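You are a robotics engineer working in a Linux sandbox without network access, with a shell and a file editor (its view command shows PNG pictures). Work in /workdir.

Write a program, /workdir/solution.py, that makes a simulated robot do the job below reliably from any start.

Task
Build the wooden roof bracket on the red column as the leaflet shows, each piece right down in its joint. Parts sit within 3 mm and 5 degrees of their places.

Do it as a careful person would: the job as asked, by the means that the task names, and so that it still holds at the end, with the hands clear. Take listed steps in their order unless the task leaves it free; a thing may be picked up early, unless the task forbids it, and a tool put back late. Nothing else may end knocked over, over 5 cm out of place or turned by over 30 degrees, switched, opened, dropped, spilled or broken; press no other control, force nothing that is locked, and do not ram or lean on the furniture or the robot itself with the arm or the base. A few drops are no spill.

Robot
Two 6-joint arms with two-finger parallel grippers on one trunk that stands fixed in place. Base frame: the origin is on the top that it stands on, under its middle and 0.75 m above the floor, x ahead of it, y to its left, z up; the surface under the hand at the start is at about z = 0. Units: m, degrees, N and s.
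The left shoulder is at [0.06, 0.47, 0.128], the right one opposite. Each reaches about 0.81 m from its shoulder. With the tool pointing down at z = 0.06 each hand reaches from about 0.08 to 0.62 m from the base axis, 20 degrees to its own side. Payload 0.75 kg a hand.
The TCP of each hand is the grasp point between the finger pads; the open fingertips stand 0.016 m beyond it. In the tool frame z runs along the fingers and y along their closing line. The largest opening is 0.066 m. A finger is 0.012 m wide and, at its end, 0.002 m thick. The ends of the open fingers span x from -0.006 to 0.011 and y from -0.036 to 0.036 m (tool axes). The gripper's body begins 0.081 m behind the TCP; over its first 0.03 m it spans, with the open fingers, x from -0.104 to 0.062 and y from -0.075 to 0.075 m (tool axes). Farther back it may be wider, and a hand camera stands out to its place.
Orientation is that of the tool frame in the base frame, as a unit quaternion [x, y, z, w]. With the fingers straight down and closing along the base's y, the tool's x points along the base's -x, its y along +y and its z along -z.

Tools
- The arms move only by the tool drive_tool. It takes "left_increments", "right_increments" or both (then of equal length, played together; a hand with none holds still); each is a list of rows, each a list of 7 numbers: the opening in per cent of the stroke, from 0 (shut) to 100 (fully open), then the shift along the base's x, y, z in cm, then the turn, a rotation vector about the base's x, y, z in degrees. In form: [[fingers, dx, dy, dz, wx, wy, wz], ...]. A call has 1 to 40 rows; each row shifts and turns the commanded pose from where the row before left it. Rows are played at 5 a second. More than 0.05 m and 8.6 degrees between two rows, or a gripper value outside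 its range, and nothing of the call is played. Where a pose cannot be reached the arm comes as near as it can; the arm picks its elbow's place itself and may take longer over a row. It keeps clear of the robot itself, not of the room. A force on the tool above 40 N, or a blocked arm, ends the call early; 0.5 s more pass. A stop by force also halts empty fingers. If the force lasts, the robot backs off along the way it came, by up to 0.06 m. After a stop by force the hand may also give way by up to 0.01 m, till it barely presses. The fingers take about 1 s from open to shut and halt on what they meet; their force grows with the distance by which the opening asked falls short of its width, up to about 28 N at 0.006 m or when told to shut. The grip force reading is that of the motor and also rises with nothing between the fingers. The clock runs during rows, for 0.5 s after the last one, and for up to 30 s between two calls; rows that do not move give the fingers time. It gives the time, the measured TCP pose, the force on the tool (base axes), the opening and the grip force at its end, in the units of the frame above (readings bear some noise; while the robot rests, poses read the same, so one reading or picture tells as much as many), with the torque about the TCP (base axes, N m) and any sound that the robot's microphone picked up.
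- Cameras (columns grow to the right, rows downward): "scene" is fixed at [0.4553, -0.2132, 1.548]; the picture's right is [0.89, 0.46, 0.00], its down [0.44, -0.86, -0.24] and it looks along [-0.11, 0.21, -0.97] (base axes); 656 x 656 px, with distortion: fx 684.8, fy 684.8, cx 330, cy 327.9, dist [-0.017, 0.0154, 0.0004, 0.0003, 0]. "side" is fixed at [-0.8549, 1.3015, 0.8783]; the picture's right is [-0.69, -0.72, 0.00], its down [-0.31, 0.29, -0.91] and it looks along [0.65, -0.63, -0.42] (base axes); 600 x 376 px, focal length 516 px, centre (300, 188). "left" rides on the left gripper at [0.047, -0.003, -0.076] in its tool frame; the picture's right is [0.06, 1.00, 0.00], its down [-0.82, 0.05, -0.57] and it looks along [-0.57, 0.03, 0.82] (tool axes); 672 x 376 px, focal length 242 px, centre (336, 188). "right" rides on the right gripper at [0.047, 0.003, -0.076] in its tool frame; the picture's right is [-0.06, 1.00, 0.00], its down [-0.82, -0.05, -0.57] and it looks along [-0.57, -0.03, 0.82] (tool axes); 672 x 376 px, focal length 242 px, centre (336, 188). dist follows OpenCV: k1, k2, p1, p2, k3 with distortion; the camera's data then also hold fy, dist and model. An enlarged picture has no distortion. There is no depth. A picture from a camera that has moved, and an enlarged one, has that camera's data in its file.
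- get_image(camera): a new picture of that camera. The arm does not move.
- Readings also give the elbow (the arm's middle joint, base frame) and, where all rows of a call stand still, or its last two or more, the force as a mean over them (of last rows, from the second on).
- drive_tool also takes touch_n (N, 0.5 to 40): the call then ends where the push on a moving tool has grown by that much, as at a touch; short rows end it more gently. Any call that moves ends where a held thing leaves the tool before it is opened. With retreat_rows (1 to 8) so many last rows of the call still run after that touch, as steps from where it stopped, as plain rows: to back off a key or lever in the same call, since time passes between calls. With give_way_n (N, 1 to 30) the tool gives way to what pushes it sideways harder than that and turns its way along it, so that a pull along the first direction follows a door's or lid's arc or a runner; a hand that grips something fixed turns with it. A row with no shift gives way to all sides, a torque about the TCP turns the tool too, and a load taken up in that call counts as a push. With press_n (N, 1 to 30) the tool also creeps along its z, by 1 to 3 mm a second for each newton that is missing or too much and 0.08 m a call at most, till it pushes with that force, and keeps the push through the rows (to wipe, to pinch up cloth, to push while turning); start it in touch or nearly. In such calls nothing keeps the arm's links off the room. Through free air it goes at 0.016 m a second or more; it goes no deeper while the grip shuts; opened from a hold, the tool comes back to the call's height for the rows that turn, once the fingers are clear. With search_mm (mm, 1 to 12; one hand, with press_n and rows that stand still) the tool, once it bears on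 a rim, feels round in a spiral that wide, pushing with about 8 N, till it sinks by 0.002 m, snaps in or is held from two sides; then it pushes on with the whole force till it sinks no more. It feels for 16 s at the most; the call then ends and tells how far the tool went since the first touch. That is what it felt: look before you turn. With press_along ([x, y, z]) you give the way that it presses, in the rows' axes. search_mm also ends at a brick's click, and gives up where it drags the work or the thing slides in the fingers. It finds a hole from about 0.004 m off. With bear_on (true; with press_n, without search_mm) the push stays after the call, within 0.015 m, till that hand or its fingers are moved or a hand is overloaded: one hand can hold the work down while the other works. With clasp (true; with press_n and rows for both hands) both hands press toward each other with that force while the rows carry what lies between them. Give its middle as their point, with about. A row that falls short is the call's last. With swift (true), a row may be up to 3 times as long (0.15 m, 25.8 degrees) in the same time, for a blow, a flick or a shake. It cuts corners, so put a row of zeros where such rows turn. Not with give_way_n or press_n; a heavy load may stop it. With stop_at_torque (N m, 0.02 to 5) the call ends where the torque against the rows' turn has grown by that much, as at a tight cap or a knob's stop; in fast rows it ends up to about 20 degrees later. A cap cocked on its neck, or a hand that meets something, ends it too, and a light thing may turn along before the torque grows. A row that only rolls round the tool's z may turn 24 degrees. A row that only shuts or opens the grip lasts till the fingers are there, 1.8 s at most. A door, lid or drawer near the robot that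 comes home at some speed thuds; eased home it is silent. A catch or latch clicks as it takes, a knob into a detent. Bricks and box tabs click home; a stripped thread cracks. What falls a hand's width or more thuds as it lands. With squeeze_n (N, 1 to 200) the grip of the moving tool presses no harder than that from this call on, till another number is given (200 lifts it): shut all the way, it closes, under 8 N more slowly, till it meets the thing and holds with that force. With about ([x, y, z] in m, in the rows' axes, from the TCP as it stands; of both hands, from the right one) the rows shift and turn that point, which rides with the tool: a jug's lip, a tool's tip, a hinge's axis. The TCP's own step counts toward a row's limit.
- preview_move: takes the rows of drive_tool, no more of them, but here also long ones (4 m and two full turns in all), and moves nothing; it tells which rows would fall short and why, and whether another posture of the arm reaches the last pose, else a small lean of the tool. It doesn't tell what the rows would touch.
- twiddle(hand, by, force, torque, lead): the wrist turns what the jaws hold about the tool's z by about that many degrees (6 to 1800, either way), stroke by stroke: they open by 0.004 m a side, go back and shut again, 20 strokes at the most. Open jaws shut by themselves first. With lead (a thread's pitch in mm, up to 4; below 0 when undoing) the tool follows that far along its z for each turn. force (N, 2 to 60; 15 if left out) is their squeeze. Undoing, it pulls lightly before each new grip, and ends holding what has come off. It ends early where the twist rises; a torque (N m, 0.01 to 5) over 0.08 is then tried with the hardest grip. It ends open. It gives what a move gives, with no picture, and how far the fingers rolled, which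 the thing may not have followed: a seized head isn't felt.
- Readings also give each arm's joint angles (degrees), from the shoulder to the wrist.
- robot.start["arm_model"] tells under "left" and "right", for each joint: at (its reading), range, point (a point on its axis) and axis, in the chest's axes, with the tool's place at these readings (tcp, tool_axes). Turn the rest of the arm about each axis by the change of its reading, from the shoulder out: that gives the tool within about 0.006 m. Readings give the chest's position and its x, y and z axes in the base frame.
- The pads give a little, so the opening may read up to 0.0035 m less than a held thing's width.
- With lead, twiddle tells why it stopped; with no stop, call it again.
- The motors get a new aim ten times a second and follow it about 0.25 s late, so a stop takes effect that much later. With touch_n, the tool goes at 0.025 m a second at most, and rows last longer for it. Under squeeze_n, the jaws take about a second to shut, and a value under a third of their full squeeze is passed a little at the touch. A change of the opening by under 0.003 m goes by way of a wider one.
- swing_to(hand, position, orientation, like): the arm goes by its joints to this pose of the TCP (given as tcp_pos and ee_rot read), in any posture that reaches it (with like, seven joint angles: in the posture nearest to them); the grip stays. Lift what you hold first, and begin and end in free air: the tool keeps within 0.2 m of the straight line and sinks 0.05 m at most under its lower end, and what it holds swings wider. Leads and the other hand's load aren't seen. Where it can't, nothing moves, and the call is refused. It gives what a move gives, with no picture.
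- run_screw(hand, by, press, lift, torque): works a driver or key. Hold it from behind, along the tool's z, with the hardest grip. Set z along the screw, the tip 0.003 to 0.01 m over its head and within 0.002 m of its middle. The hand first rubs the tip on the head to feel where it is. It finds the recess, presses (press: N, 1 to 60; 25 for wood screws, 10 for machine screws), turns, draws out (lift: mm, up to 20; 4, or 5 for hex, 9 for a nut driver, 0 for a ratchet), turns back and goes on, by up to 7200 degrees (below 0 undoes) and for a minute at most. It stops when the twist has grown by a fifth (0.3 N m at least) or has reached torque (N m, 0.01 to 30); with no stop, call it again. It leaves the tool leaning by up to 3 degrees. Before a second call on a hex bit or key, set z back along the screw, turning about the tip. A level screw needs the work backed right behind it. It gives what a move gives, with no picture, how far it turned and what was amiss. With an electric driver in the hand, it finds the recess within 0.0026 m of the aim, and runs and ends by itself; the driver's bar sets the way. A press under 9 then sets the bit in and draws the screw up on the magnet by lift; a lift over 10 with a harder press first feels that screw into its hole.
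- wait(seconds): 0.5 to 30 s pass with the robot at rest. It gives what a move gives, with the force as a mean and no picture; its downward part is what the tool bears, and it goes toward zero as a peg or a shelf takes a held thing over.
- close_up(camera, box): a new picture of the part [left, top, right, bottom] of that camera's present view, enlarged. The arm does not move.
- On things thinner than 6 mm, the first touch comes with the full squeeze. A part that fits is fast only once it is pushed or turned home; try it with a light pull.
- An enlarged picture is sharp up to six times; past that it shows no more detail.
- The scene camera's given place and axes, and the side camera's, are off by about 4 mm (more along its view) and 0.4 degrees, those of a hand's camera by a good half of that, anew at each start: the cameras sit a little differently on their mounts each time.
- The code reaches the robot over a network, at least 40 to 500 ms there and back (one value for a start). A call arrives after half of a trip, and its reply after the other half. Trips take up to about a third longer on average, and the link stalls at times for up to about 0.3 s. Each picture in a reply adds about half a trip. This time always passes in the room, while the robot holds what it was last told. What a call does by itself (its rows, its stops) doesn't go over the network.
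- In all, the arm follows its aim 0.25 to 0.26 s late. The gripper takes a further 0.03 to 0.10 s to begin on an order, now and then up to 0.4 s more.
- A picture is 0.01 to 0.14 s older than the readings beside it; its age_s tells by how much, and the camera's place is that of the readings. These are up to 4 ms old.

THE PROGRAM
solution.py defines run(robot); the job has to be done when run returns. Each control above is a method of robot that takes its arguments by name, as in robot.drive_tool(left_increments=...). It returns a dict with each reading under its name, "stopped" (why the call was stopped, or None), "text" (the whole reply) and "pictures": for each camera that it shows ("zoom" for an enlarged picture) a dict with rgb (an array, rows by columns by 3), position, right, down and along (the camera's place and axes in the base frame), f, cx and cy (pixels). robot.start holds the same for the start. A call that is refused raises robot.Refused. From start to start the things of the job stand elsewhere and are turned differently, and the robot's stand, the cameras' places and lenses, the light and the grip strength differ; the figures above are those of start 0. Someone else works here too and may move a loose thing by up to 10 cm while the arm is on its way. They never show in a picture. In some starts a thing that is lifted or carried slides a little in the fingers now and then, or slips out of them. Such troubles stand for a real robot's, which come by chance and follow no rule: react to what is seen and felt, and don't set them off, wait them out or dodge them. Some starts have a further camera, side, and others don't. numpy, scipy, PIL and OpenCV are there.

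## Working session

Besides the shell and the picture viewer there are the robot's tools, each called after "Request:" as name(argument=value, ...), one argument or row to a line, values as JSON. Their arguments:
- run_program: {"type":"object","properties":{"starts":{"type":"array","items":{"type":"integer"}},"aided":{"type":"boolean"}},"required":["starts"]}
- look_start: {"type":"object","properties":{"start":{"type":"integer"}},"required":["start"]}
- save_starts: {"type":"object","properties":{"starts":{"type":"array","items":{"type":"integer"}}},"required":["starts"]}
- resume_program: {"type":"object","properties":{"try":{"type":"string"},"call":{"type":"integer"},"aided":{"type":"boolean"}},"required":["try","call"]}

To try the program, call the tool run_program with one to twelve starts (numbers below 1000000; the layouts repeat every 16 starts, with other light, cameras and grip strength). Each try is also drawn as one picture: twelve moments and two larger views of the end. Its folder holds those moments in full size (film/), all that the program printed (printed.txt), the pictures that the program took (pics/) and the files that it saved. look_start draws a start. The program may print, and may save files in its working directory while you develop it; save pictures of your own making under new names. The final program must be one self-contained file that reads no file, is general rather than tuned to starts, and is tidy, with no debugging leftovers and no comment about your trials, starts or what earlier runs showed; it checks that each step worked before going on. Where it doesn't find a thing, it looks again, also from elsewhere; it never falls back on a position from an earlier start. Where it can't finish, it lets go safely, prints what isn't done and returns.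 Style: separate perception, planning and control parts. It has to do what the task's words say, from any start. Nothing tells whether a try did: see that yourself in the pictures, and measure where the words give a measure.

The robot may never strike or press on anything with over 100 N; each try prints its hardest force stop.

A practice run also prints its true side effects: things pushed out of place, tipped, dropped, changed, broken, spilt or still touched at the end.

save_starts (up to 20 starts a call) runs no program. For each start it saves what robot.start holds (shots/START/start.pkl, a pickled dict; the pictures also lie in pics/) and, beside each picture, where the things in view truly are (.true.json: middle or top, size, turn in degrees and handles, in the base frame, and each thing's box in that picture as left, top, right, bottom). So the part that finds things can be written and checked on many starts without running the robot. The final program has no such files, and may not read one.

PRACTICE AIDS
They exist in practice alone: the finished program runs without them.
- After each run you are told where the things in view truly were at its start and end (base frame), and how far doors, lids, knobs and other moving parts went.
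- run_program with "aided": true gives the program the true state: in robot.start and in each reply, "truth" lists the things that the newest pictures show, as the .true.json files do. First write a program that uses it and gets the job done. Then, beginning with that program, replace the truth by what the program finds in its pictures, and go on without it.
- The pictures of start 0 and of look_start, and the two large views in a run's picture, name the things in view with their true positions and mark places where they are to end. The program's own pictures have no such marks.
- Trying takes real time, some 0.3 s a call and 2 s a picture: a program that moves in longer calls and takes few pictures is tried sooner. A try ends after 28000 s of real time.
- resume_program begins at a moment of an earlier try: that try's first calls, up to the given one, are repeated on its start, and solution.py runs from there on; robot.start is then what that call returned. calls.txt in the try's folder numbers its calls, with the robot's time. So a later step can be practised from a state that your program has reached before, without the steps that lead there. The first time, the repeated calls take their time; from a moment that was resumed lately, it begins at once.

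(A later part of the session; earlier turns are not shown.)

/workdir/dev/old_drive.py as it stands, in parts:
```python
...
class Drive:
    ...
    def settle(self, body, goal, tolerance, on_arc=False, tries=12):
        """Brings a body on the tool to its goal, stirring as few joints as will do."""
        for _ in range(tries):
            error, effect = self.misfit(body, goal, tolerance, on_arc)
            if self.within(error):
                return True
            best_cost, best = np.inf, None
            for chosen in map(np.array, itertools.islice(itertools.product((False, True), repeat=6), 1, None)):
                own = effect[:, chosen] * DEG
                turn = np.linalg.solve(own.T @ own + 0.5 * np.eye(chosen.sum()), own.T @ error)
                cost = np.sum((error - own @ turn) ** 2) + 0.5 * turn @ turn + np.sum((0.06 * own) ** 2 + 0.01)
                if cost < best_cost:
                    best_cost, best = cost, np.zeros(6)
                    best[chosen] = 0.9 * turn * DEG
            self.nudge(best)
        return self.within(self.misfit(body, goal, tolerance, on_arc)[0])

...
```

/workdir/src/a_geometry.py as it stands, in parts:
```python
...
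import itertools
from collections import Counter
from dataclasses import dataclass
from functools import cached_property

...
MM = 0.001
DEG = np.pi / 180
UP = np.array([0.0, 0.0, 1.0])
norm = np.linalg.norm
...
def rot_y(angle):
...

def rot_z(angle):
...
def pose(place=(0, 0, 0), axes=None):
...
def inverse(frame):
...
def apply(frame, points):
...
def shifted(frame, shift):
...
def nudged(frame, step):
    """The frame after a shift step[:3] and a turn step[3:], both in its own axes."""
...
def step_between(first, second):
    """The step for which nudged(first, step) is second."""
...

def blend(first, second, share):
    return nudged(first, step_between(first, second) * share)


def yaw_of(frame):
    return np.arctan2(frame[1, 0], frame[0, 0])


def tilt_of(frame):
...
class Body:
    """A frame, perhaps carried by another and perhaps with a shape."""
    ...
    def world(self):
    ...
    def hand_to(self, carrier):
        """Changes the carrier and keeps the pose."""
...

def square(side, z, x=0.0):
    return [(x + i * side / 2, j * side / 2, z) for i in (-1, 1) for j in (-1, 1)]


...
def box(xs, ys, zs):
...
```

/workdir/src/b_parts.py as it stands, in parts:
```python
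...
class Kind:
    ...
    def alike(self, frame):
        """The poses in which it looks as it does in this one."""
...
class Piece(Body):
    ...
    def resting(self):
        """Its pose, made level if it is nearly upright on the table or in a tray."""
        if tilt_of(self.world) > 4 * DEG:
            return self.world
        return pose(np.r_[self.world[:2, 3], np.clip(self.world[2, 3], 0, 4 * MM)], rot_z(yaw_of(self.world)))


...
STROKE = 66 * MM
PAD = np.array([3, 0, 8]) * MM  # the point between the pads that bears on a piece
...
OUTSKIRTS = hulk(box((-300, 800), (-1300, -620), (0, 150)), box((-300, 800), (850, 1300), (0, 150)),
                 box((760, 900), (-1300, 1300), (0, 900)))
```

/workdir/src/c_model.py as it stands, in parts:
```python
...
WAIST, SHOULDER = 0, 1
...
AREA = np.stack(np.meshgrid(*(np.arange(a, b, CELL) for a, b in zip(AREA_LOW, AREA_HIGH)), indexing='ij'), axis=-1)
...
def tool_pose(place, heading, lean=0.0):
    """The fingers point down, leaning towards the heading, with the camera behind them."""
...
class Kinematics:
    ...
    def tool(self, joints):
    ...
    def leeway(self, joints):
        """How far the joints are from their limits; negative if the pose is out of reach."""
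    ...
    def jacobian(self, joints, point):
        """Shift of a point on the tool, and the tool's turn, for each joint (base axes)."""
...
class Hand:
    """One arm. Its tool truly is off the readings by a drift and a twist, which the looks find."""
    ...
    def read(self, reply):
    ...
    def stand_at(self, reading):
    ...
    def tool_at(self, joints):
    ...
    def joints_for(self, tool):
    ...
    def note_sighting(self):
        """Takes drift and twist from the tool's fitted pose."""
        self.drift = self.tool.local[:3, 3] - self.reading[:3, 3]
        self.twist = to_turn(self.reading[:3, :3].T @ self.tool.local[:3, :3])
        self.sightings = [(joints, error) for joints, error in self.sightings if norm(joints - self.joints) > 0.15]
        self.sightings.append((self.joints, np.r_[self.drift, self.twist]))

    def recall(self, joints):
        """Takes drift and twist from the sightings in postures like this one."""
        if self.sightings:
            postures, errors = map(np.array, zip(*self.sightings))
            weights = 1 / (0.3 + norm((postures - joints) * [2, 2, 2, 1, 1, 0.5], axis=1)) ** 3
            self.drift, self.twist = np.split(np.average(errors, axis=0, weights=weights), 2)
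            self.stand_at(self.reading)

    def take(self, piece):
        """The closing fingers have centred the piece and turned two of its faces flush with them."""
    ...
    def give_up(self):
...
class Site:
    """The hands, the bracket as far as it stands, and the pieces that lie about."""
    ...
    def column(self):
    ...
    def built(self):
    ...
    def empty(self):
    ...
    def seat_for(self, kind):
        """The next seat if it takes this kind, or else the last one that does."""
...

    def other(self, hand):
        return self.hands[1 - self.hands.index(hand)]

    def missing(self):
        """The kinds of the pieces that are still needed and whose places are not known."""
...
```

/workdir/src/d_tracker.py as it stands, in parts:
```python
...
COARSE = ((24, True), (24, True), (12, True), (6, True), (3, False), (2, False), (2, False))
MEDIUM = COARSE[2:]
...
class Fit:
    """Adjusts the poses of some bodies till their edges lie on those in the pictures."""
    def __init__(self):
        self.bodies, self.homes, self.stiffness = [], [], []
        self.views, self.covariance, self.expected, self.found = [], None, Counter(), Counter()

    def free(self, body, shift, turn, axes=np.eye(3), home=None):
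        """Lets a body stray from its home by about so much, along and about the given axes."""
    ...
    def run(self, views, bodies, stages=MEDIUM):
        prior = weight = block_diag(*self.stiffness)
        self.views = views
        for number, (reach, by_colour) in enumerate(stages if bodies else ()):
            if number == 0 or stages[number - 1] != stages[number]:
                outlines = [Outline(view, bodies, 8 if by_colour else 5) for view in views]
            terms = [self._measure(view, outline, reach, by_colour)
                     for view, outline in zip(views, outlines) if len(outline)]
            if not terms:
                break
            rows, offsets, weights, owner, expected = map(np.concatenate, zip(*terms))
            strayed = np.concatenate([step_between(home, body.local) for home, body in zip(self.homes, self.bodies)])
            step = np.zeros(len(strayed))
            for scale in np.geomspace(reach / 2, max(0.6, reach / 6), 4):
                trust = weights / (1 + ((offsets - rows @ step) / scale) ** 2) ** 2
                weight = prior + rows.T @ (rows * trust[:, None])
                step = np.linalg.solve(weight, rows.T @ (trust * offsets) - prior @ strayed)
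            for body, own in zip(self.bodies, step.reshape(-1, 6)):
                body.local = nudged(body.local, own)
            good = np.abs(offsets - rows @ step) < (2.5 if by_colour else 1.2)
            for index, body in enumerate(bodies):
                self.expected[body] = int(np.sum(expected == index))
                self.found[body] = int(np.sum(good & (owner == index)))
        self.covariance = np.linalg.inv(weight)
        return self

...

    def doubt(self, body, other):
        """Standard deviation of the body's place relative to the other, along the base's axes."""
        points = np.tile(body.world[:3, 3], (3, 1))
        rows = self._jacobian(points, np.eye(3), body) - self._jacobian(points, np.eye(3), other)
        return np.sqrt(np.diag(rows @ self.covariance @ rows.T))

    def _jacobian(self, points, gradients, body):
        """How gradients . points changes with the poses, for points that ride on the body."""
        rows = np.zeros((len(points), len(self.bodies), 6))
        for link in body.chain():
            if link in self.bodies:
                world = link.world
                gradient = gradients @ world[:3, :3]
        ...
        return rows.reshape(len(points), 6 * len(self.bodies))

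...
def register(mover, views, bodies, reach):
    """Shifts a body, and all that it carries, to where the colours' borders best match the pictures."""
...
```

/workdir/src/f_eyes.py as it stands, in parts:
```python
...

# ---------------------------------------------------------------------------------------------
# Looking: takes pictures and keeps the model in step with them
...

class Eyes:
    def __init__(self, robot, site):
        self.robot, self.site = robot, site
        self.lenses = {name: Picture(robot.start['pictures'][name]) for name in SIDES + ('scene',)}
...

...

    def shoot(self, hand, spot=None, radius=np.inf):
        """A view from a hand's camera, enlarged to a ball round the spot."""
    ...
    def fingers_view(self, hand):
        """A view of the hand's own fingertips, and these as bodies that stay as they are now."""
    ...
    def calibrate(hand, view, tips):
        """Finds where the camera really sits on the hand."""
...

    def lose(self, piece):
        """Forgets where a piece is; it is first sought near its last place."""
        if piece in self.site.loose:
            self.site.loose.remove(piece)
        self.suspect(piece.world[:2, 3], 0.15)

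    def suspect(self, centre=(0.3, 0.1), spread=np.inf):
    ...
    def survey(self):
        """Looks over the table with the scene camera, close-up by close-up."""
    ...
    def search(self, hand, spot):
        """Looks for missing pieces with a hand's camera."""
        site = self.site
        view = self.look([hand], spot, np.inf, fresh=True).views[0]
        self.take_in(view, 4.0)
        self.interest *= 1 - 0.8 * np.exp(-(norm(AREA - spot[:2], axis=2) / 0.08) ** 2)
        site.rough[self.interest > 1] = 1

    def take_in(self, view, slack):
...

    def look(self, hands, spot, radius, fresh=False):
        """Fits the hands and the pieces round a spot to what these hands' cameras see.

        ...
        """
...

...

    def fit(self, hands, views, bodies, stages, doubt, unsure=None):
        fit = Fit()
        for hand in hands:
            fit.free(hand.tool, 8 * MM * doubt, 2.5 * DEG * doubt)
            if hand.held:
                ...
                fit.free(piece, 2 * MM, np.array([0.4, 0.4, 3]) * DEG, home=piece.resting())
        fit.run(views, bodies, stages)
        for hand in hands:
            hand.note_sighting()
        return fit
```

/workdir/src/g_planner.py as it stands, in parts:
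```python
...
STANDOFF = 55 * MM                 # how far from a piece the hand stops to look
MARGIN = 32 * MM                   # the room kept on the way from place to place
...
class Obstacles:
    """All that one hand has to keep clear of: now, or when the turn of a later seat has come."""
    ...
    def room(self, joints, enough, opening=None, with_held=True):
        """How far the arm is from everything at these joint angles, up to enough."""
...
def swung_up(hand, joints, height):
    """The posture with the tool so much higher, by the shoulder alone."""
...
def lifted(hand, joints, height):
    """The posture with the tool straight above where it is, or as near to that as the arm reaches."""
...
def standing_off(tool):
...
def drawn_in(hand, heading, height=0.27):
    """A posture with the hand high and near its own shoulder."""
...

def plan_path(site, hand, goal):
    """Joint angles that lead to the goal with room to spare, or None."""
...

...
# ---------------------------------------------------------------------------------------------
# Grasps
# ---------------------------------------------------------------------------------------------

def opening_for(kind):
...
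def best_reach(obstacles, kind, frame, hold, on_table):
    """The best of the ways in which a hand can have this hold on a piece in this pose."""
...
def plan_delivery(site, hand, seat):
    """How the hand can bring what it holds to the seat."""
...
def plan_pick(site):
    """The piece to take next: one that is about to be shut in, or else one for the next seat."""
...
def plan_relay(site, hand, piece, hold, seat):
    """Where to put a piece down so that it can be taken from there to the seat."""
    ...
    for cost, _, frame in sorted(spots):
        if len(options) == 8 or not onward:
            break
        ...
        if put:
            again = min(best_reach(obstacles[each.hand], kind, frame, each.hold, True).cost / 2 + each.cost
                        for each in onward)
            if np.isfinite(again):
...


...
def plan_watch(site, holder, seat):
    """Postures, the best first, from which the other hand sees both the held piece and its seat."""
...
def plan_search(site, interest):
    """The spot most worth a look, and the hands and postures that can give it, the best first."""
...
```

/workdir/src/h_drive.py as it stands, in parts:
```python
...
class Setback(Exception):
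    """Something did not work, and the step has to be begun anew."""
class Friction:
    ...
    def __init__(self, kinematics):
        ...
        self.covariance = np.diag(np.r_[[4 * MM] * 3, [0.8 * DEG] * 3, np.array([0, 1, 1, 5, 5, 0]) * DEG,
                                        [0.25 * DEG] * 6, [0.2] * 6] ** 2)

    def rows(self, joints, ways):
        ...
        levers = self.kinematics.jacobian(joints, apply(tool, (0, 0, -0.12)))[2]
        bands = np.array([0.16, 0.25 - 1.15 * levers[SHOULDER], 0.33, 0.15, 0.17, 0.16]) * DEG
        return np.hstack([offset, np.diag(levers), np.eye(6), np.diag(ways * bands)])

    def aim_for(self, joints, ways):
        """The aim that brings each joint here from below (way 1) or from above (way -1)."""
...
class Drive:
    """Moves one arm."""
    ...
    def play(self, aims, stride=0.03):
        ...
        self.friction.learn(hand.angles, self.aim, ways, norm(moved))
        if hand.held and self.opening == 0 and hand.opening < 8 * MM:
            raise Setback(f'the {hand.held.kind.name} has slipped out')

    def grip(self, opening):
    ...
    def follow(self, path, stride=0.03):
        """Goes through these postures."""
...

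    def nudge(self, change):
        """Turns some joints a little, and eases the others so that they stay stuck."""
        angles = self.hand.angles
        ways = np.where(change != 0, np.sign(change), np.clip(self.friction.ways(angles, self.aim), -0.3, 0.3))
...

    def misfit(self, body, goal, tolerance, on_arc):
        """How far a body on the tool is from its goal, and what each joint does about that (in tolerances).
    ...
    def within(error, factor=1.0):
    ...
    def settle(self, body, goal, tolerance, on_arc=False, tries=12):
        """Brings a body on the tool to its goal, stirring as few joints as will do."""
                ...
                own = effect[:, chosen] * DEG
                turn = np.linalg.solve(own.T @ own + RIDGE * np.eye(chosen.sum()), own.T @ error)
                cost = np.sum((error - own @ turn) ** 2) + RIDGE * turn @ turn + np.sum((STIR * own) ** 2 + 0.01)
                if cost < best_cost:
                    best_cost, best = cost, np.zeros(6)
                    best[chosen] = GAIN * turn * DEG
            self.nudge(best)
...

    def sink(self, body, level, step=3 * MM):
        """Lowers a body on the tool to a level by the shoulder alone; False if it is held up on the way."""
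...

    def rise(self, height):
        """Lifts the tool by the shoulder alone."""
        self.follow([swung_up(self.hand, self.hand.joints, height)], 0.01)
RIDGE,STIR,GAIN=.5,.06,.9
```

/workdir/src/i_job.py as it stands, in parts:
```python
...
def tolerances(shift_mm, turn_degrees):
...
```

View /tmp/a.png

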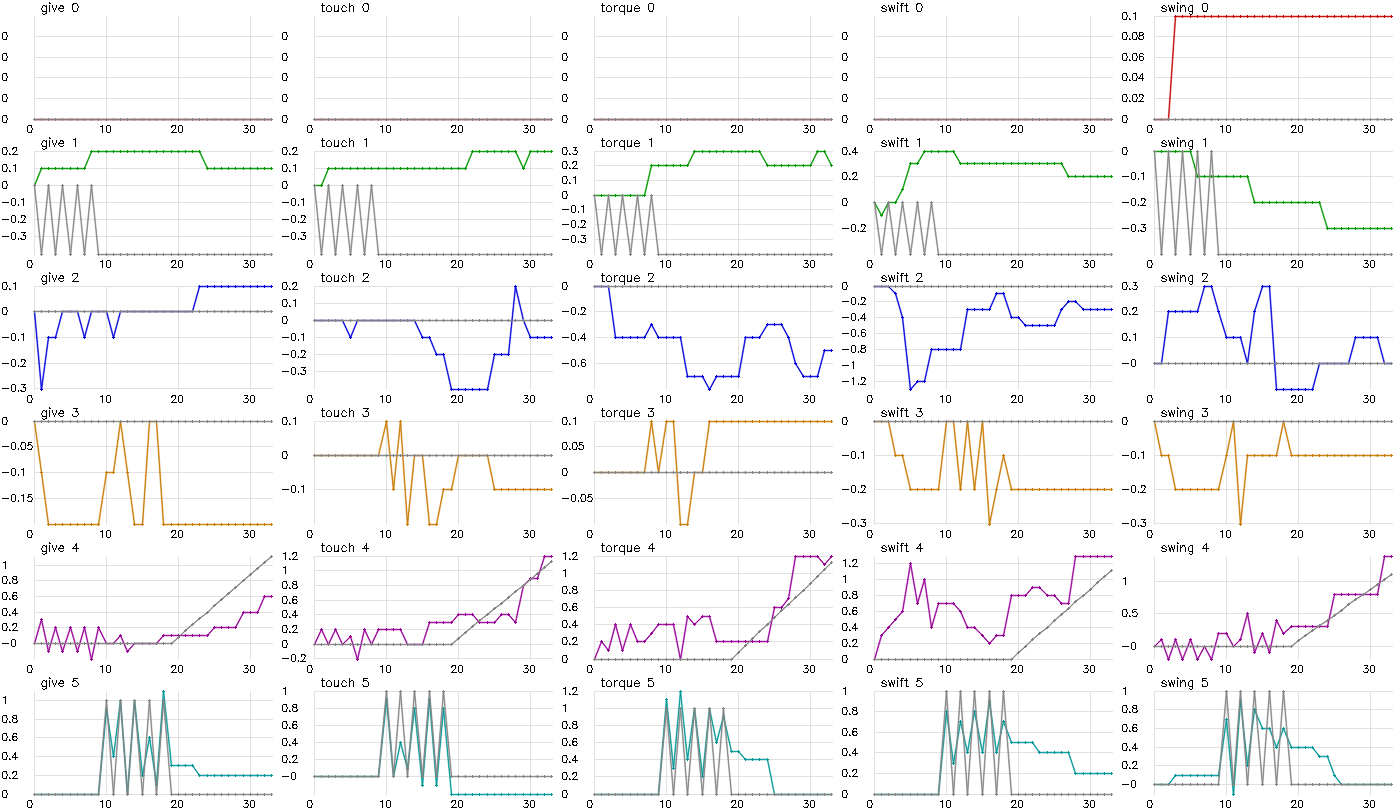

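```bash
cd /workdir; python3 - <<'EOF'
s=open('src/h_drive.py').read()
s=s.replace("[0.25 * DEG] * 6, [0.2] * 6] ** 2)","[0.25 * DEG] * 6, [0, 0.2, 0, 0, 0, 0]] ** 2)")
s=s.replace("np.array([0.16, 0.25 - 1.15 * levers[SHOULDER], 0.33, 0.15, 0.17, 0.16])","np.array([0.15, 0.25 - 1.15 * levers[SHOULDER], 0.28, 0.15, 0.15, 0.16])")
a=s.index("    def sink("); b=s.index("    def rise(")
s=s[:a]+'''    def sink(self, body, level, step=5 * MM):
        """Lowers a body on the tool to a level by the shoulder alone; False if it is held up on the way."""
        shoulder, stuck = np.eye(6)[SHOULDER], 0
        ways = np.clip(self.friction.ways(self.hand.angles, self.aim), -EASE, EASE)
        steady = self.friction.aim_for(self.hand.angles, ways)
        while (left := body.world[2, 3] - level) > 1.2 * MM and stuck < 3:
            lever = -self.kinematics.jacobian(self.hand.joints, body.world[:3, 3])[2, SHOULDER]
            lower = self.friction.aim_for(self.hand.angles + shoulder * min(left, step) / lever, shoulder)
            self.play([np.where(shoulder, lower, steady)], 0.02)
            stuck = stuck + 1 if body.world[2, 3] - level > left - 0.4 * MM else 0
        return stuck < 3

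'''+s[b:]+"EASE=.3\n"
open('src/h_drive.py','w').write(s)
EOF
cat > dev/exp_id3.py <<'EOF'
import sys; sys.path.insert(0,'/workdir/src'); sys.path.insert(0,'/workdir/dev')
import os,pickle
from i_job import *
import h_drive
np.set_printoptions(precision=2,suppress=True)
class Cnt:
    def __init__(s,r): s.r=r; s.n=0
    def drive_tool(s,**k): s.n+=1; return s.r.drive_tool(**k)
def run(robot):
    F=Cnt(robot); rng=np.random.default_rng(0); log=[]
    o=Hand(robot.start,'right'); Drive(robot,o).follow([drawn_in(o,-.5)])
    h=Hand(robot.start,'left'); d=Drive(F,h); tol=tolerances((.5,.5,1.5),(1.2,1.2,1.5))
    play=d.play
    def logged(aims,*a):
        q0=h.angles; play(aims,*a); log.append((q0,h.angles,d.aim.copy(),len(aims),(d.friction.values.copy(),d.friction.aim_for(h.angles,0),d.friction.aim_for(h.angles,1))))
    d.play=logged; T=[]
    while len(T)<60:
        G=tool_pose((rng.uniform(.25,.38),rng.uniform(-.04,.08),.17),rng.uniform(-2,0),rng.uniform(0,.4)); q=h.joints_for(G)
        if h.kinematics.leeway(q)<0: continue
        h_drive.EASE=(.3,1,0)[len(T)%3]
        B=Body(inverse(G)@pose(G[:3,3]),None,h.tool); G=pose(G[:3,3],rot_z(q[0])); B.local=B.local@pose(axes=rot_z(q[0]))
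        d.follow([swung_up(h,q,.035)])
        d.follow([swung_up(h,q,.006)+rng.normal(0,.25,6)*DEG],.01); c=F.n
        ok=d.settle(B,G,tol,True); n=F.n-c; e=lambda:(d.misfit(B,G,tol,True)[0]*tol)[:3]/MM
        e0=e(); c=F.n; d.sink(B,G[2,3]-4*MM,6*MM); e1=e(); n1=F.n-c; d.sink(B,G[2,3]-9*MM); T.append(np.r_[ok,n,n1,e0,e1,e()])
    T=np.array(T)
    for k in range(3): print('ease',(.3,1,0)[k],'mean',T[k::3].mean(0),'\n    std',T[k::3].std(0)[3:],'max',abs(T[k::3]).max(0)[6:8])
    pickle.dump(log,open('log.pkl','wb')); pickle.dump(T,open('T.pkl','wb'))
EOF
cat > solution.py <<'EOF'
import sys; sys.path.insert(0,'/workdir/dev')
from exp_id3 import run
EOF
```

```text
(no output)
```

Request:
run_program(
  starts=[1],
  aided=true,
)

```text
start 1: the program ran to its end; ended at 524 s after 487 calls; force stops 0; side effects: none; picture: runs/026_start1/film.png
truly, at the start (base frame, m): model column middle [0.293, 0.042, 0.047], turned -156.0 degrees; large block middle [0.338, -0.24, 0.021], turned 130.0 degrees; short green arm middle [0.278, 0.408, 0.018], turned 1.0 degrees; short blue arm middle [0.281, 0.27, 0.018], turned 1.0 degrees; small block middle [0.352, -0.316, 0.014], turned 149.0 degrees; small block middle [0.248, -0.42, 0.01], turned 19.0 degrees; small block middle [0.335, 0.156, 0.01], turned 176.0 degrees; small block middle [0.488, -0.275, 0.01], turned 173.0 degrees; long green arm middle [0.28, 0.316, 0.018], turned 1.0 degrees; long blue arm middle [0.356, 0.571, 0.014], turned 171.0 degrees; small block middle [0.168, 0.017, 0.01], turned -50.0 degrees; small block middle [0.476, -0.389, 0.01], turned 179.0 degrees; small block middle [0.045, -0.305, 0.01], turned -102.0 degrees; small block middle [0.094, -0.189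, 0.01], turned 172.0 degrees; green beam middle [0.282, 0.224, 0.015], turned 1.0 degrees; blue beam middle [0.287, 0.361, 0.015], turned 1.0 degrees
truly, at the end (base frame, m): model column middle [0.293, 0.042, 0.047], turned -156.0 degrees; large block middle [0.338, -0.24, 0.021], turned 130.0 degrees; short green arm middle [0.278, 0.408, 0.018], turned 1.0 degrees; short blue arm middle [0.281, 0.27, 0.018], turned 1.0 degrees; small block middle [0.352, -0.316, 0.014], turned 149.0 degrees; small block middle [0.248, -0.42, 0.01], turned 19.0 degrees; small block middle [0.335, 0.156, 0.01], turned 176.0 degrees; small block middle [0.488, -0.275, 0.01], turned 173.0 degrees; long green arm middle [0.28, 0.316, 0.018], turned 1.0 degrees; long blue arm middle [0.356, 0.571, 0.014], turned 171.0 degrees; small block middle [0.168, 0.017, 0.01], turned -50.0 degrees; small block middle [0.476, -0.389, 0.01], turned 179.0 degrees; small block middle [0.045, -0.305, 0.01], turned -102.0 degrees; small block middle [0.094, -0.189, 0.01], turned 172.0 degrees; green beam middle [0.282, 0.224, 0.015], turned 1.0 degrees; blue beam middle [0.287, 0.361, 0.015], turned 1.0 degrees
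ease 0.3 mean [ 1.    3.2   1.1   0.07 -0.01  0.06  0.14 -0.03  4.53  0.06  0.15  9.71] 
    std [0.2  0.27 0.71 0.62 0.38 1.24 0.67 0.38 1.46] max [1.46 0.82]
ease 1 mean [ 1.    2.7   1.5   0.09  0.07 -0.08  0.01  0.14  4.17  0.06  0.19  9.05] 
    std [0.24 0.24 0.63 0.52 0.48 1.04 0.8  0.54 0.96] max [1.63 1.07]
ease 0 mean [ 1.    4.55  1.55  0.07 -0.01 -0.09  0.03  0.06  4.19  0.17 -0.01  9.61] 
    std [0.23 0.2  0.72 0.45 0.35 1.28 0.71 0.57 1.36] max [0.89 0.83]
```

```bash
cd /workdir; python3 - <<'EOF'
import re
def sub(path,pairs):
    s=open(path).read()
    for a,b in pairs:
        assert s.count(a)==1,(path,a,s.count(a))
        s=s.replace(a,b)
    open(path,'w').write(s)
def between(path,a,b,new):
    s=open(path).read(); i=s.index(a); j=s.index(b,i) if b else len(s); open(path,'w').write(s[:i]+new+s[j:])
# geometry
between('src/a_geometry.py','def blend(','def yaw_of','')
sub('src/a_geometry.py',[('''def square(side''','''def snapshot(bodies):
    """A function that puts these bodies back to where they are now."""
    kept = {body: body.local.copy() for body in bodies}

    def restore():
        for body, local in kept.items():
            body.local = local.copy()
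    return restore


def square(side''')])
sub('src/b_parts.py',[("if tilt_of(self.world) > 4 * DEG:","if tilt_of(self.world) > 4 * DEG or self.world[2, 3] > 12 * MM:"),
 ("box((760, 900), (-1300, 1300), (0, 900)))","box((430, 800), (-1300, -580), (0, 280)), box((760, 900), (-1300, 1300), (0, 900)))")])
between('src/d_tracker.py','    def doubt(','    def _jacobian','')
sub('src/d_tracker.py',[("self.views, self.covariance, self.expected, self.found = [], None, Counter(), Counter()","self.views, self.expected, self.found = [], Counter(), Counter()"),
 ("prior = weight = block_diag","prior = block_diag"),("        self.covariance = np.linalg.inv(weight)\n","")])
sub('src/c_model.py',[('''        self.sightings = [(joints, error) for joints, error in self.sightings if norm(joints - self.joints) > 0.15]
        self.sightings.append((self.joints, np.r_[self.drift, self.twist]))
''','''        if norm(self.drift) < 24 * MM:
            self.sightings = [(joints, error) for joints, error in self.sightings if norm(joints - self.joints) > 0.15]
            self.sightings.append((self.joints, np.r_[self.drift, self.twist]))
'''),
('''        if self.sightings:
            postures, errors = map(np.array, zip(*self.sightings))
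            weights = 1 / (0.3 + norm((postures - joints) * [2, 2, 2, 1, 1, 0.5], axis=1)) ** 3
            self.drift, self.twist = np.split(np.average(errors, axis=0, weights=weights), 2)
            self.stand_at(self.reading)
''','''        postures, errors = map(np.array, zip(*self.sightings or [(joints, np.zeros(6))]))
        weights = 1 / (0.3 + norm((postures - joints) * [2, 2, 2, 1, 1, 0.5], axis=1)) ** 3
        self.drift, self.twist = np.split(np.average(errors, axis=0, weights=weights), 2)
        self.stand_at(self.reading)
'''),
('''    def other(self, hand):''','''    def vacate(self, seat):
        """Takes a piece out of the model of the bracket, with all that rests on it, and gives these pieces."""
        pieces = [piece for above in self.seats if above.piece and seat in above.guides for piece in self.vacate(above)]
        if seat.piece:
            seat.piece.hand_to(None)
            pieces.append(seat.piece)
            seat.piece = None
        return pieces

    def other(self, hand):''')])
# eyes
between('src/f_eyes.py','    def look(self','    def fit(self','''    def look(self, hands, spot, radius, fresh=(), needed=()):
        """Fits the hands and the pieces round a spot to what these hands' cameras see.

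        The fresh hands have come far since their last look. If one of the needed groups of pieces
        is not borne out, the model stays as it was and the result is None.
        """
        site = self.site
        views = [self.shoot(hand, spot, radius) for hand in hands]
        held = [hand.held for hand in hands if hand.held]
        pieces = [piece for piece in site.built + site.loose
                  if norm(piece.middle - spot) < piece.solid.radius + 0.16]
        restore = snapshot(pieces + held + [hand.tool for hand in hands])
        for hand, view in zip(hands, views):
            if hand in fresh and pieces:
                if hand.held:
                    register(hand.held, [view], [hand.held], 6 * MM)
                register(hand.tool, [view], pieces + held, 30 * MM)
                self.fit([hand], [view], pieces + held, COARSE[:4], fresh)
        fit = self.fit(hands, views, pieces + held, MEDIUM, fresh)
        if any(fit.share(*group) < BORNE_OUT for group in needed):
            restore()
            return None
        for hand in hands:
            hand.note_sighting()
        return fit

    def inspect(self, hands, seat, radius):
        """Finds a piece that has just been let go: it may have sunk into its seat, or hang above it."""
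        site, piece = self.site, seat.piece
        views = [self.shoot(hand, piece.middle, radius) for hand in hands]
        bodies = site.built + [hand.tool for hand in hands]
        restore, outcomes = snapshot(bodies), []
        for guess in (inverse(piece.carrier.world) @ site.target(seat), piece.local):
            restore()
            piece.local = guess
            fit = self.fit(hands, views, site.built, MEDIUM, unsure=piece)
            outcomes.append((fit.share(piece) + fit.share(*site.built), fit, snapshot(bodies)))
        _, fit, take_up = max(outcomes, key=lambda outcome: outcome[0])
        take_up()
        for hand in hands:
            hand.note_sighting()
        return fit

    def look_in_hand(self, hand):
        """Finds how the held piece lies in the fingers, even if it has slid or swung round the pads."""
        piece = hand.held
        view = self.shoot(hand, hand.tool.world[:3, 3], 70 * MM if piece.kind.is_bar else 42 * MM)
        before, outcomes = piece.local, []
        for swing in np.array([0, -12, 12, -25, 25, -40, 40]) * DEG:
            piece.local = pose(PAD, rot_y(swing)) @ pose(-PAD) @ before
            register(piece, [view], [piece], 10 * MM if swing else 6 * MM)
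            piece.local[1, 3] -= apply(piece.local, piece.solid.middle)[1]
            fit = Fit().free(piece, np.array([3, 1, 3]) * MM, np.array([2, 6, 2]) * DEG, hand.tool.world[:3, :3])
            outcomes.append((fit.run([view], [piece], COARSE).share(piece) - 0.1 * abs(swing), fit, piece.local))
            if outcomes[0][0] > 0.7:
                break
        share, fit, local = max(outcomes, key=lambda outcome: outcome[0])
        piece.local = local if share > BORNE_OUT else before
        return fit

''')
sub('src/f_eyes.py',[("def fit(self, hands, views, bodies, stages, doubt, unsure=None):","def fit(self, hands, views, bodies, stages, fresh=(), unsure=None):"),
("            fit.free(hand.tool, 8 * MM * doubt","            doubt = 1.0 if hand in fresh else 0.3\n            fit.free(hand.tool, 8 * MM * doubt"),
('''        fit.run(views, bodies, stages)
        for hand in hands:
            hand.note_sighting()
        return fit''','''        return fit.run(views, bodies, stages)'''),
("view = self.look([hand], spot, np.inf, fresh=True).views[0]","view = self.look([hand], spot, np.inf, fresh=[hand]).views[0]"),
("\n\nclass Eyes:","\nBORNE_OUT = 0.4  # the share of a piece's edges that has to be found\n\n\nclass Eyes:")])
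# planner
between('src/g_planner.py','def plan_path(','# ------------------------------------------------------------------------------------------'+'---\n# Grasps','''def way_out(obstacles, joints):
    """Short steps, each to where there is most room, that lead out of a tight spot."""
    hand, route = obstacles.hand, [joints]
    steps = [0.03 * UP] + [rot_z(heading) @ (0.025, 0, 0.012) for heading in np.arange(8) * 45 * DEG]
    while len(route) < 7 and obstacles.room(route[-1], MARGIN) < MARGIN:
        options = [hand.joints_for(shifted(hand.tool_at(route[-1]), step)) for step in steps]
        options = [each for each in options if hand.kinematics.leeway(each) > 0] + [swung_up(hand, route[-1], 0.03)]
        route.append(max(options, key=lambda each: obstacles.room(each, 2 * MARGIN)))
    return route[1:]


def plan_path(site, hand, goal, growth=0.2):
    """Joint angles that lead to the goal, or None. The room kept grows with the distance from a tight end."""
    obstacles, start = Obstacles(site, hand, other_hand=True), hand.joints
    ends = [(hand.tool_at(joints)[:3, 3], obstacles.room(joints, MARGIN) - 3 * MM) for joints in (start, goal)]
    if ends[1][1] < 0:
        return None
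    levers = np.array([0.55, 0.55, 0.45, 0.2, 0.25, 0.13])
    verdicts = {}

    def is_free(joints):
        place = hand.tool_at(joints)[:3, 3]
        need = min(MARGIN, *(room + growth * norm(place - end) for end, room in ends))
        return hand.kinematics.leeway(joints) > -3 * DEG and obstacles.room(joints, need) >= need

    def is_open(first, second):
        key = (first.tobytes(), second.tobytes())
        if key not in verdicts:
            shares = np.linspace(1, 0, int(norm((second - first) * levers) / 0.015) + 1, endpoint=False)
            verdicts[key] = all(is_free(first + share * (second - first)) for share in np.r_[shares[::4], shares])
        return verdicts[key]

    def length(route):
        return norm(np.diff(route, axis=0) * levers, axis=1).sum()

    def climbs(end):
        firsts = [first for first in ([lifted(hand, end, 0.04)], way_out(obstacles, end)) if first]
        return [[]] + firsts + [first + [swung_up(hand, first[-1], height)] for first in firsts for height in (0.07, 0.16)]

    ups, downs = climbs(start), climbs(goal)
    inward = [[drawn_in(hand, end[WAIST], 0.3) * [1, 1, 1, 1, 1, 0] + end * [0, 0, 0, 0, 0, 1]] for end in (start, goal)]
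    random = np.random.default_rng(0)
    detours = [[random.normal((start + goal) / 2, np.array([30, 25, 25, 25, 25, 40]) * DEG)] for _ in range(40)]
    for middles in ([[]], inward + [inward[0] + inward[1]], detours):
        routes = [[start, *up, *middle, *down[::-1], goal] for up in ups for middle in middles for down in downs]
        for route in sorted(routes, key=length):
            if all(itertools.starmap(is_open, zip(route, route[1:]))):
                return route
    return None


''')
sub('src/g_planner.py',[("if len(options) == 8 or not onward:","if len(options) == 8:"),
('''            again = min(best_reach(obstacles[each.hand], kind, frame, each.hold, True).cost / 2 + each.cost
                        for each in onward)''','''            again = min((best_reach(obstacles[each.hand], kind, frame, each.hold, True).cost / 2 + each.cost
                         for each in onward), default=0.0)''')])
# drive
sub('src/h_drive.py',[('''        ways = np.clip(self.friction.ways(self.hand.angles, self.aim), -EASE, EASE)
        steady = self.friction.aim_for(self.hand.angles, ways)
''','''        steady = self.friction.aim_for(self.hand.angles, 0)
'''),("RIDGE,STIR,GAIN=.5,.06,.9\nEASE=.3\n",""),("+ RIDGE * np.eye","+ 0.5 * np.eye"),("+ RIDGE * turn","+ 0.5 * turn"),("(STIR * own)","(0.06 * own)"),("= GAIN * turn","= 0.9 * turn"),
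('''        if hand.held and self.opening == 0 and hand.opening < 8 * MM:
''','''        if hand.held and self.opening == 0 and hand.opening < 8 * MM:
'''),
('''                  stride)

    def nudge''','''                  stride)
        if np.abs(self.hand.angles - path[-1]).max() > 8 * DEG:
            raise Setback(f'the {self.hand.side} arm has not got to where it was sent')

    def nudge''')])
EOF
cat > src/i_job.py <<'EOF'
from h_drive import *

# =============================================================================================
# Control: the job
# =============================================================================================


def tolerances(shift_mm, turn_degrees):
    return np.r_[np.array(shift_mm) * MM, np.array(turn_degrees) * DEG]


ROUGHLY = tolerances((2.0, 2.0, 3.0), (3, 4, 3))
FOR_GRASP = tolerances((1.5, 2.0, 1.3), (2.5, 4, 3))
FOR_BLOCK = tolerances((0.5, 0.5, 1.5), (1.2, 1.2, 1.5))
FOR_BAR = tolerances((0.55, 0.5, 1.5), (1.2, 0.7, 0.4))
SEATED = tolerances((2.0, 2.0, 1.2), (3.5, 3.5, 5))
HOVER = 3 * MM       # how far above a joint a piece is lined up
ENGAGED = 3.5 * MM   # how far it then goes in before the next look
LET_GO = 1.5 * MM    # how far above its place it is let go, so that the hand does not bear on the bracket
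PATIENCE = 8         # setbacks in a row after which the job is given up


class Insertion:
    """Brings a held piece down into its joint, watched by the hands' cameras."""

    def __init__(self, eyes, drive, hands, seat):
        self.eyes, self.drive, self.hands, self.seat = eyes, drive, hands, seat
        self.site, self.hand, self.piece = eyes.site, drive.hand, drive.hand.held
        self.radius = 70 * MM if seat.kind.is_bar else 45 * MM
        self.tolerance = FOR_BAR if seat.kind.is_bar else FOR_BLOCK

    @property
    def target(self):
        return self.site.target(self.seat)

    @property
    def height(self):
        return apply(inverse(self.target), self.piece.world[:3, 3])[2]

    def posture(self, gate, height):
        """The posture, so far above a gate, from which the shoulder alone lowers the piece through it."""
        entering = shifted(self.target, (gate - MM) * UP) @ inverse(self.piece.local)
        return swung_up(self.hand, self.hand.joints_for(entering), height + MM)

    def look(self, fresh=()):
        """Updates the model, with a wider search if need be; False if piece or bracket are not made out."""
        needed = [self.site.built, [self.piece]]
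        spot = self.target[:3, 3] + 12 * MM * UP
        if self.eyes.look(self.hands, spot, self.radius + 35 * MM * bool(fresh), fresh, needed):
            return True
        self.eyes.look_in_hand(self.hand)
        return bool(self.eyes.look(self.hands, spot, self.radius + 60 * MM, self.hands, needed))

    def line_up(self, gate):
        for tried in range(7):
            goal = self.hand.tool_at(self.posture(gate, HOVER)) @ self.piece.local
            error = self.drive.misfit(self.piece, goal, self.tolerance, on_arc=True)[0]
            if self.drive.within(error, 1.3 + 0.12 * tried):
                return True
            self.drive.settle(self.piece, goal, self.tolerance, on_arc=True)
            if not self.look():
                break
        return False

    def enter(self):
        """Takes the piece through its gates; False if it is caught at one."""
        gates = self.seat.gates
        for gate, level in zip(gates, [below + HOVER for below in gates[1:]] + [gates[-1] - ENGAGED]):
            if not self.line_up(gate):
                return False
            self.drive.sink(self.piece, self.target[2, 3] + level, 7 * MM)
            if not self.look() or self.height > gate - 1.6 * MM:
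                return False
        return True

    def finish(self):
        """Lowers the piece the rest of the way. A bar also turns the bracket square with the column."""
        if self.seat.kind.is_bar:
            self.drive.sink(self.piece, self.target[2, 3] + 3.5 * MM)
            square_on = pose(self.target[:3, 3] + 3 * MM * UP, (self.site.column.world @ self.seat.nominal)[:3, :3])
            error = step_between(square_on, self.piece.world)
            if abs(error[5]) > 0.8 * DEG or abs(error[0]) > 0.9 * MM:
                self.drive.settle(self.piece, square_on, 1.2 * FOR_BAR, tries=5)
                self.look()
        self.drive.sink(self.piece, self.target[2, 3] + LET_GO)


class Job:
    def __init__(self, robot):
        self.site = Site(robot.start)
        self.eyes = Eyes(robot, self.site)
        self.drives = {hand: Drive(robot, hand) for hand in self.site.hands}

    def build(self):
        site = self.site
        for hand in site.hands:
            self.eyes.calibrate(hand, *self.eyes.fingers_view(hand))
        self.eyes.suspect()
        self.attempt(self.take_stock)
        most, setbacks = 0, 0
        while site.empty and setbacks < PATIENCE:
            setbacks += not self.attempt(self.advance)
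            if len(site.built) > most:
                most, setbacks = len(site.built), 0
        self.stand_clear()
        if site.empty:
            print('Not in place:', ', '.join(seat.kind.name for seat in site.empty))
        else:
            print('The bracket is built.')

    def attempt(self, step, *arguments):
        """Runs a step; after a setback the hands back off and the model is put right."""
        try:
            step(*arguments)
            return True
        except Setback as setback:
            print(f'Setback: {setback}.')
        for hand in self.site.hands:
            with suppress(Setback):
                self.back_off(hand)
        return False

    def advance(self):
        """Does the next thing that the state of the work calls for."""
        site, seat = self.site, self.site.empty[0]
        hand = next((hand for hand in site.hands if hand.held), None)
        if not site.column or not any(piece.kind is seat.kind for piece in site.loose + site.held):
            self.take_stock()
            if not site.column or not any(piece.kind is site.empty[0].kind for piece in site.loose + site.held):
                self.eyes.suspect()
                raise Setback(f'no {site.empty[0].kind.name} is in sight')
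        elif not hand:
            self.pick(plan_pick(site))
        elif hand.held.kind is seat.kind and (delivery := plan_delivery(site, hand, seat)):
            self.fit_in(hand, seat, delivery)
        else:
            self.put_down(hand)

    def stand_clear(self):
        for hand in self.site.hands:
            if hand.held:
                self.attempt(self.put_down, hand)
            self.attempt(self.rest, hand)

    # Getting about

    def travel(self, hand, goal, make_way=True):
        """Takes a hand to a posture; the other one makes way if it has to."""
        path = plan_path(self.site, hand, goal)
        if path is None and make_way:
            with suppress(Setback):
                self.rest(self.site.other(hand))
            path = plan_path(self.site, hand, goal)
        path = path or plan_path(self.site, hand, goal, growth=0.06)
        if path is None:
            hand.failures.append(goal)
            raise Setback(f'the {hand.side} hand finds no way')
        self.drives[hand].follow(path[1:])
        hand.recall(goal)

    def rest(self, hand, heading=15 * DEG):
        goal = drawn_in(hand, hand.outward * heading)
        if norm(goal - hand.joints) > 5 * DEG:
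            self.travel(hand, goal, make_way=False)

    def back_off(self, hand):
        """Notes a piece that has slipped out, and lifts a hand that is close to something."""
        site, drive = self.site, self.drives[hand]
        if hand.held and hand.opening < 8 * MM:
            self.eyes.lose(hand.give_up(), fallen=True)
        if not hand.held and drive.opening == 0:
            drive.grip(min(hand.opening + 14 * MM, STROKE))
        if site.column and Obstacles(site, hand).room(hand.joints, 10 * MM) < 10 * MM:
            drive.follow([lifted(hand, hand.joints, 30 * MM)], 0.01)

    def take_stock(self):
        """Looks for what is missing: first with the scene camera, then with the hands' own."""
        site = self.site
        for hand in site.hands:
            with suppress(Setback):
                self.rest(hand, 100 * DEG)
        self.eyes.survey()
        for _ in range(12):
            if not site.missing() or not self.eyes.interest.any():
                break
            spot, options = plan_search(site, self.eyes.interest)
            self.eyes.tire_of(spot)
            for hand, joints in options[:1]:
                self.travel(hand, joints)
                self.eyes.search(hand, spot)

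    # Taking and putting down

    def pick(self, plan):
        if not plan:
            raise Setback(f'no {self.site.empty[0].kind.name} can be reached')
        site, hand, piece = self.site, plan.hand, plan.piece
        drive, hold = self.drives[hand], inverse(piece.world) @ plan.frame @ plan.hold
        radius = np.inf if piece.kind.is_bar else 0.08

        def grasp(back=0.0):
            return nudged(piece.world @ hold, np.array([0, 0, -back, 0, 0, 0]))

        def fail(reason, fallen=False):
            hand.failures.append(hand.joints)
            self.eyes.lose(piece, fallen)
            raise Setback(f'the {piece.kind.name} {reason}')

        drive.opening = opening_for(piece.kind)
        self.travel(hand, hand.joints_for(grasp(STANDOFF)))
        if not self.eyes.look([hand], grasp()[:3, 3], radius, [hand], [[piece]]):
            fail('is not where it was')
        near = piece.solid.high[2] - apply(hold, PAD)[2] + 13 * MM
        drive.follow([hand.joints_for(grasp(near))], 0.015)
        if not self.eyes.look([hand], grasp()[:3, 3], radius * 0.7, needed=[[piece]]):
            fail('is not where it was')
        drive.settle(hand.tool, grasp(near), ROUGHLY, tries=4)
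        drive.follow([hand.joints_for(grasp(MM))], 0.008)
        drive.settle(hand.tool, grasp(), FOR_GRASP, tries=4)
        drive.grip(0.0)
        if abs(hand.opening - piece.kind.width) > 4 * MM:
            fail('was missed', fallen=True)
        site.loose.remove(piece)
        clear_of_rims = lifted(hand, hand.joints, 25 * MM)
        standing_back = hand.joints_for(grasp(STANDOFF))
        hand.take(piece)
        drive.follow([clear_of_rims, standing_back], 0.015)
        self.eyes.look_in_hand(hand)

    def put_down(self, hand):
        site, drive, piece = self.site, self.drives[hand], hand.held
        plan = plan_relay(site, hand, piece, inverse(piece.local), site.seat_for(piece.kind))
        if not plan:
            raise Setback(f'there is no room to put the {piece.kind.name} down')
        self.travel(hand, hand.joints_for(shifted(plan.frame @ plan.hold, 45 * MM * UP)))
        self.eyes.look([hand], plan.frame[:3, 3], np.inf, [hand], [[piece]])
        drive.follow([hand.joints_for(shifted(plan.frame, 10 * MM * UP) @ inverse(piece.local))], 0.015)
        drive.sink(piece, -8 * MM, 4 * MM)
        site.loose.append(hand.give_up())
        piece.local = pose(piece.world[:3, 3] * [1, 1, 0], rot_z(yaw_of(piece.world)))
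        drive.grip(opening_for(piece.kind))
        drive.follow([hand.joints_for(standing_off(hand.tool.world))], 0.015)

    # Fitting a piece into the bracket

    def fit_in(self, hand, seat, plan):
        site, drive, piece = self.site, self.drives[hand], hand.held
        turn = min(piece.kind.alike(np.eye(4)), key=lambda each: norm(site.target(seat) @ each - plan.frame))
        piece.local = piece.local @ inverse(turn)
        insertion = Insertion(self.eyes, drive, [hand], seat)
        self.travel(hand, insertion.posture(seat.gates[0], 35 * MM))
        if not insertion.look([hand]):
            hand.failures.append(hand.joints)
            self.eyes.lose_bracket()
            raise Setback('the bracket is not where it was')
        if not plan_delivery(site, hand, seat) or hand.kinematics.leeway(insertion.posture(0.0, 0.0)) < -2 * DEG:
            raise Setback(f'the {piece.kind.name} has shifted in the fingers')
        watchers = self.post_watcher(hand, seat)
        insertion.hands += watchers
        for tried in range(3):
            drive.follow([insertion.posture(seat.gates[0], 11 * MM)], 0.01)
            if insertion.look(() if tried else watchers) and insertion.enter():
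                break
        else:
            hand.failures.append(hand.joints)
            raise Setback(f'the {piece.kind.name} does not go into its joint')
        insertion.finish()
        seat.piece = hand.give_up()
        piece.hand_to(seat.carrier.piece)
        drive.grip(opening_for(piece.kind))
        drive.rise(45 * MM)
        self.check_seated(insertion.hands, seat, insertion.radius + 15 * MM)

    def check_seated(self, hands, seat, radius):
        site, piece = self.site, seat.piece
        for wider in (1.0, 1.6):
            found = self.eyes.inspect(hands, seat, radius * wider).share(piece) > BORNE_OUT
            if found and np.all(np.abs(step_between(site.target(seat), piece.world)) < SEATED):
                return
        site.loose += site.vacate(seat)
        if not found:
            self.eyes.lose(piece, fallen=True)
        raise Setback(f'the {piece.kind.name} is not down in its joint')

    def post_watcher(self, holder, seat):
        """Brings the other hand to where it sees the joint from the side, if it can get there."""
        watcher = self.site.other(holder)
        self.drives[watcher].opening = STROKE
        for joints in plan_watch(self.site, holder, seat)[:4]:
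            if path := plan_path(self.site, watcher, joints):
                self.drives[watcher].follow(path[1:])
                watcher.recall(joints)
                return [watcher]
        return []


def run(robot):
    Job(robot).build()
EOF
python3 - <<'EOF'
exec(open('/dev/stdin').read()) if 0 else None
def sub(path,pairs):
    s=open(path).read()
    for a,b in pairs:
        assert s.count(a)==1,(path,a,s.count(a))
        s=s.replace(a,b)
    open(path,'w').write(s)
sub('/workdir/src/a_geometry.py',[("from collections import Counter\n","from collections import Counter\nfrom contextlib import suppress\n")])
sub('/workdir/src/f_eyes.py',[('''    def lose(self, piece):
        """Forgets where a piece is; it is first sought near its last place."""
        if piece in self.site.loose:
            self.site.loose.remove(piece)
        self.suspect(piece.world[:2, 3], 0.15)
''','''    def lose(self, piece, fallen=False):
        """Forgets where a piece is; it is first sought near its last place."""
        if piece in self.site.loose:
            self.site.loose.remove(piece)
        self.site.mishaps += fallen
        self.suspect(piece.world[:2, 3], np.inf if fallen else 0.1)

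    def lose_bracket(self):
        self.site.lost = self.site.column
        self.site.seats[0].piece = None
        self.suspect(self.site.lost.world[:2, 3], 0.1)

    def tire_of(self, spot):
        self.interest *= 1 - 0.8 * np.exp(-(norm(AREA - spot[:2], axis=2) / 0.08) ** 2)
'''),('''        site = self.site
        view = self.look([hand], spot, np.inf, fresh=[hand]).views[0]
        self.take_in(view, 4.0)
        self.interest *= 1 - 0.8 * np.exp(-(norm(AREA - spot[:2], axis=2) / 0.08) ** 2)
        site.rough[self.interest > 1] = 1
''','''        self.take_in(self.look([hand], spot, np.inf, [hand]).views[0], 4.0)
''')])
EOF
```

```text
(no output)
```

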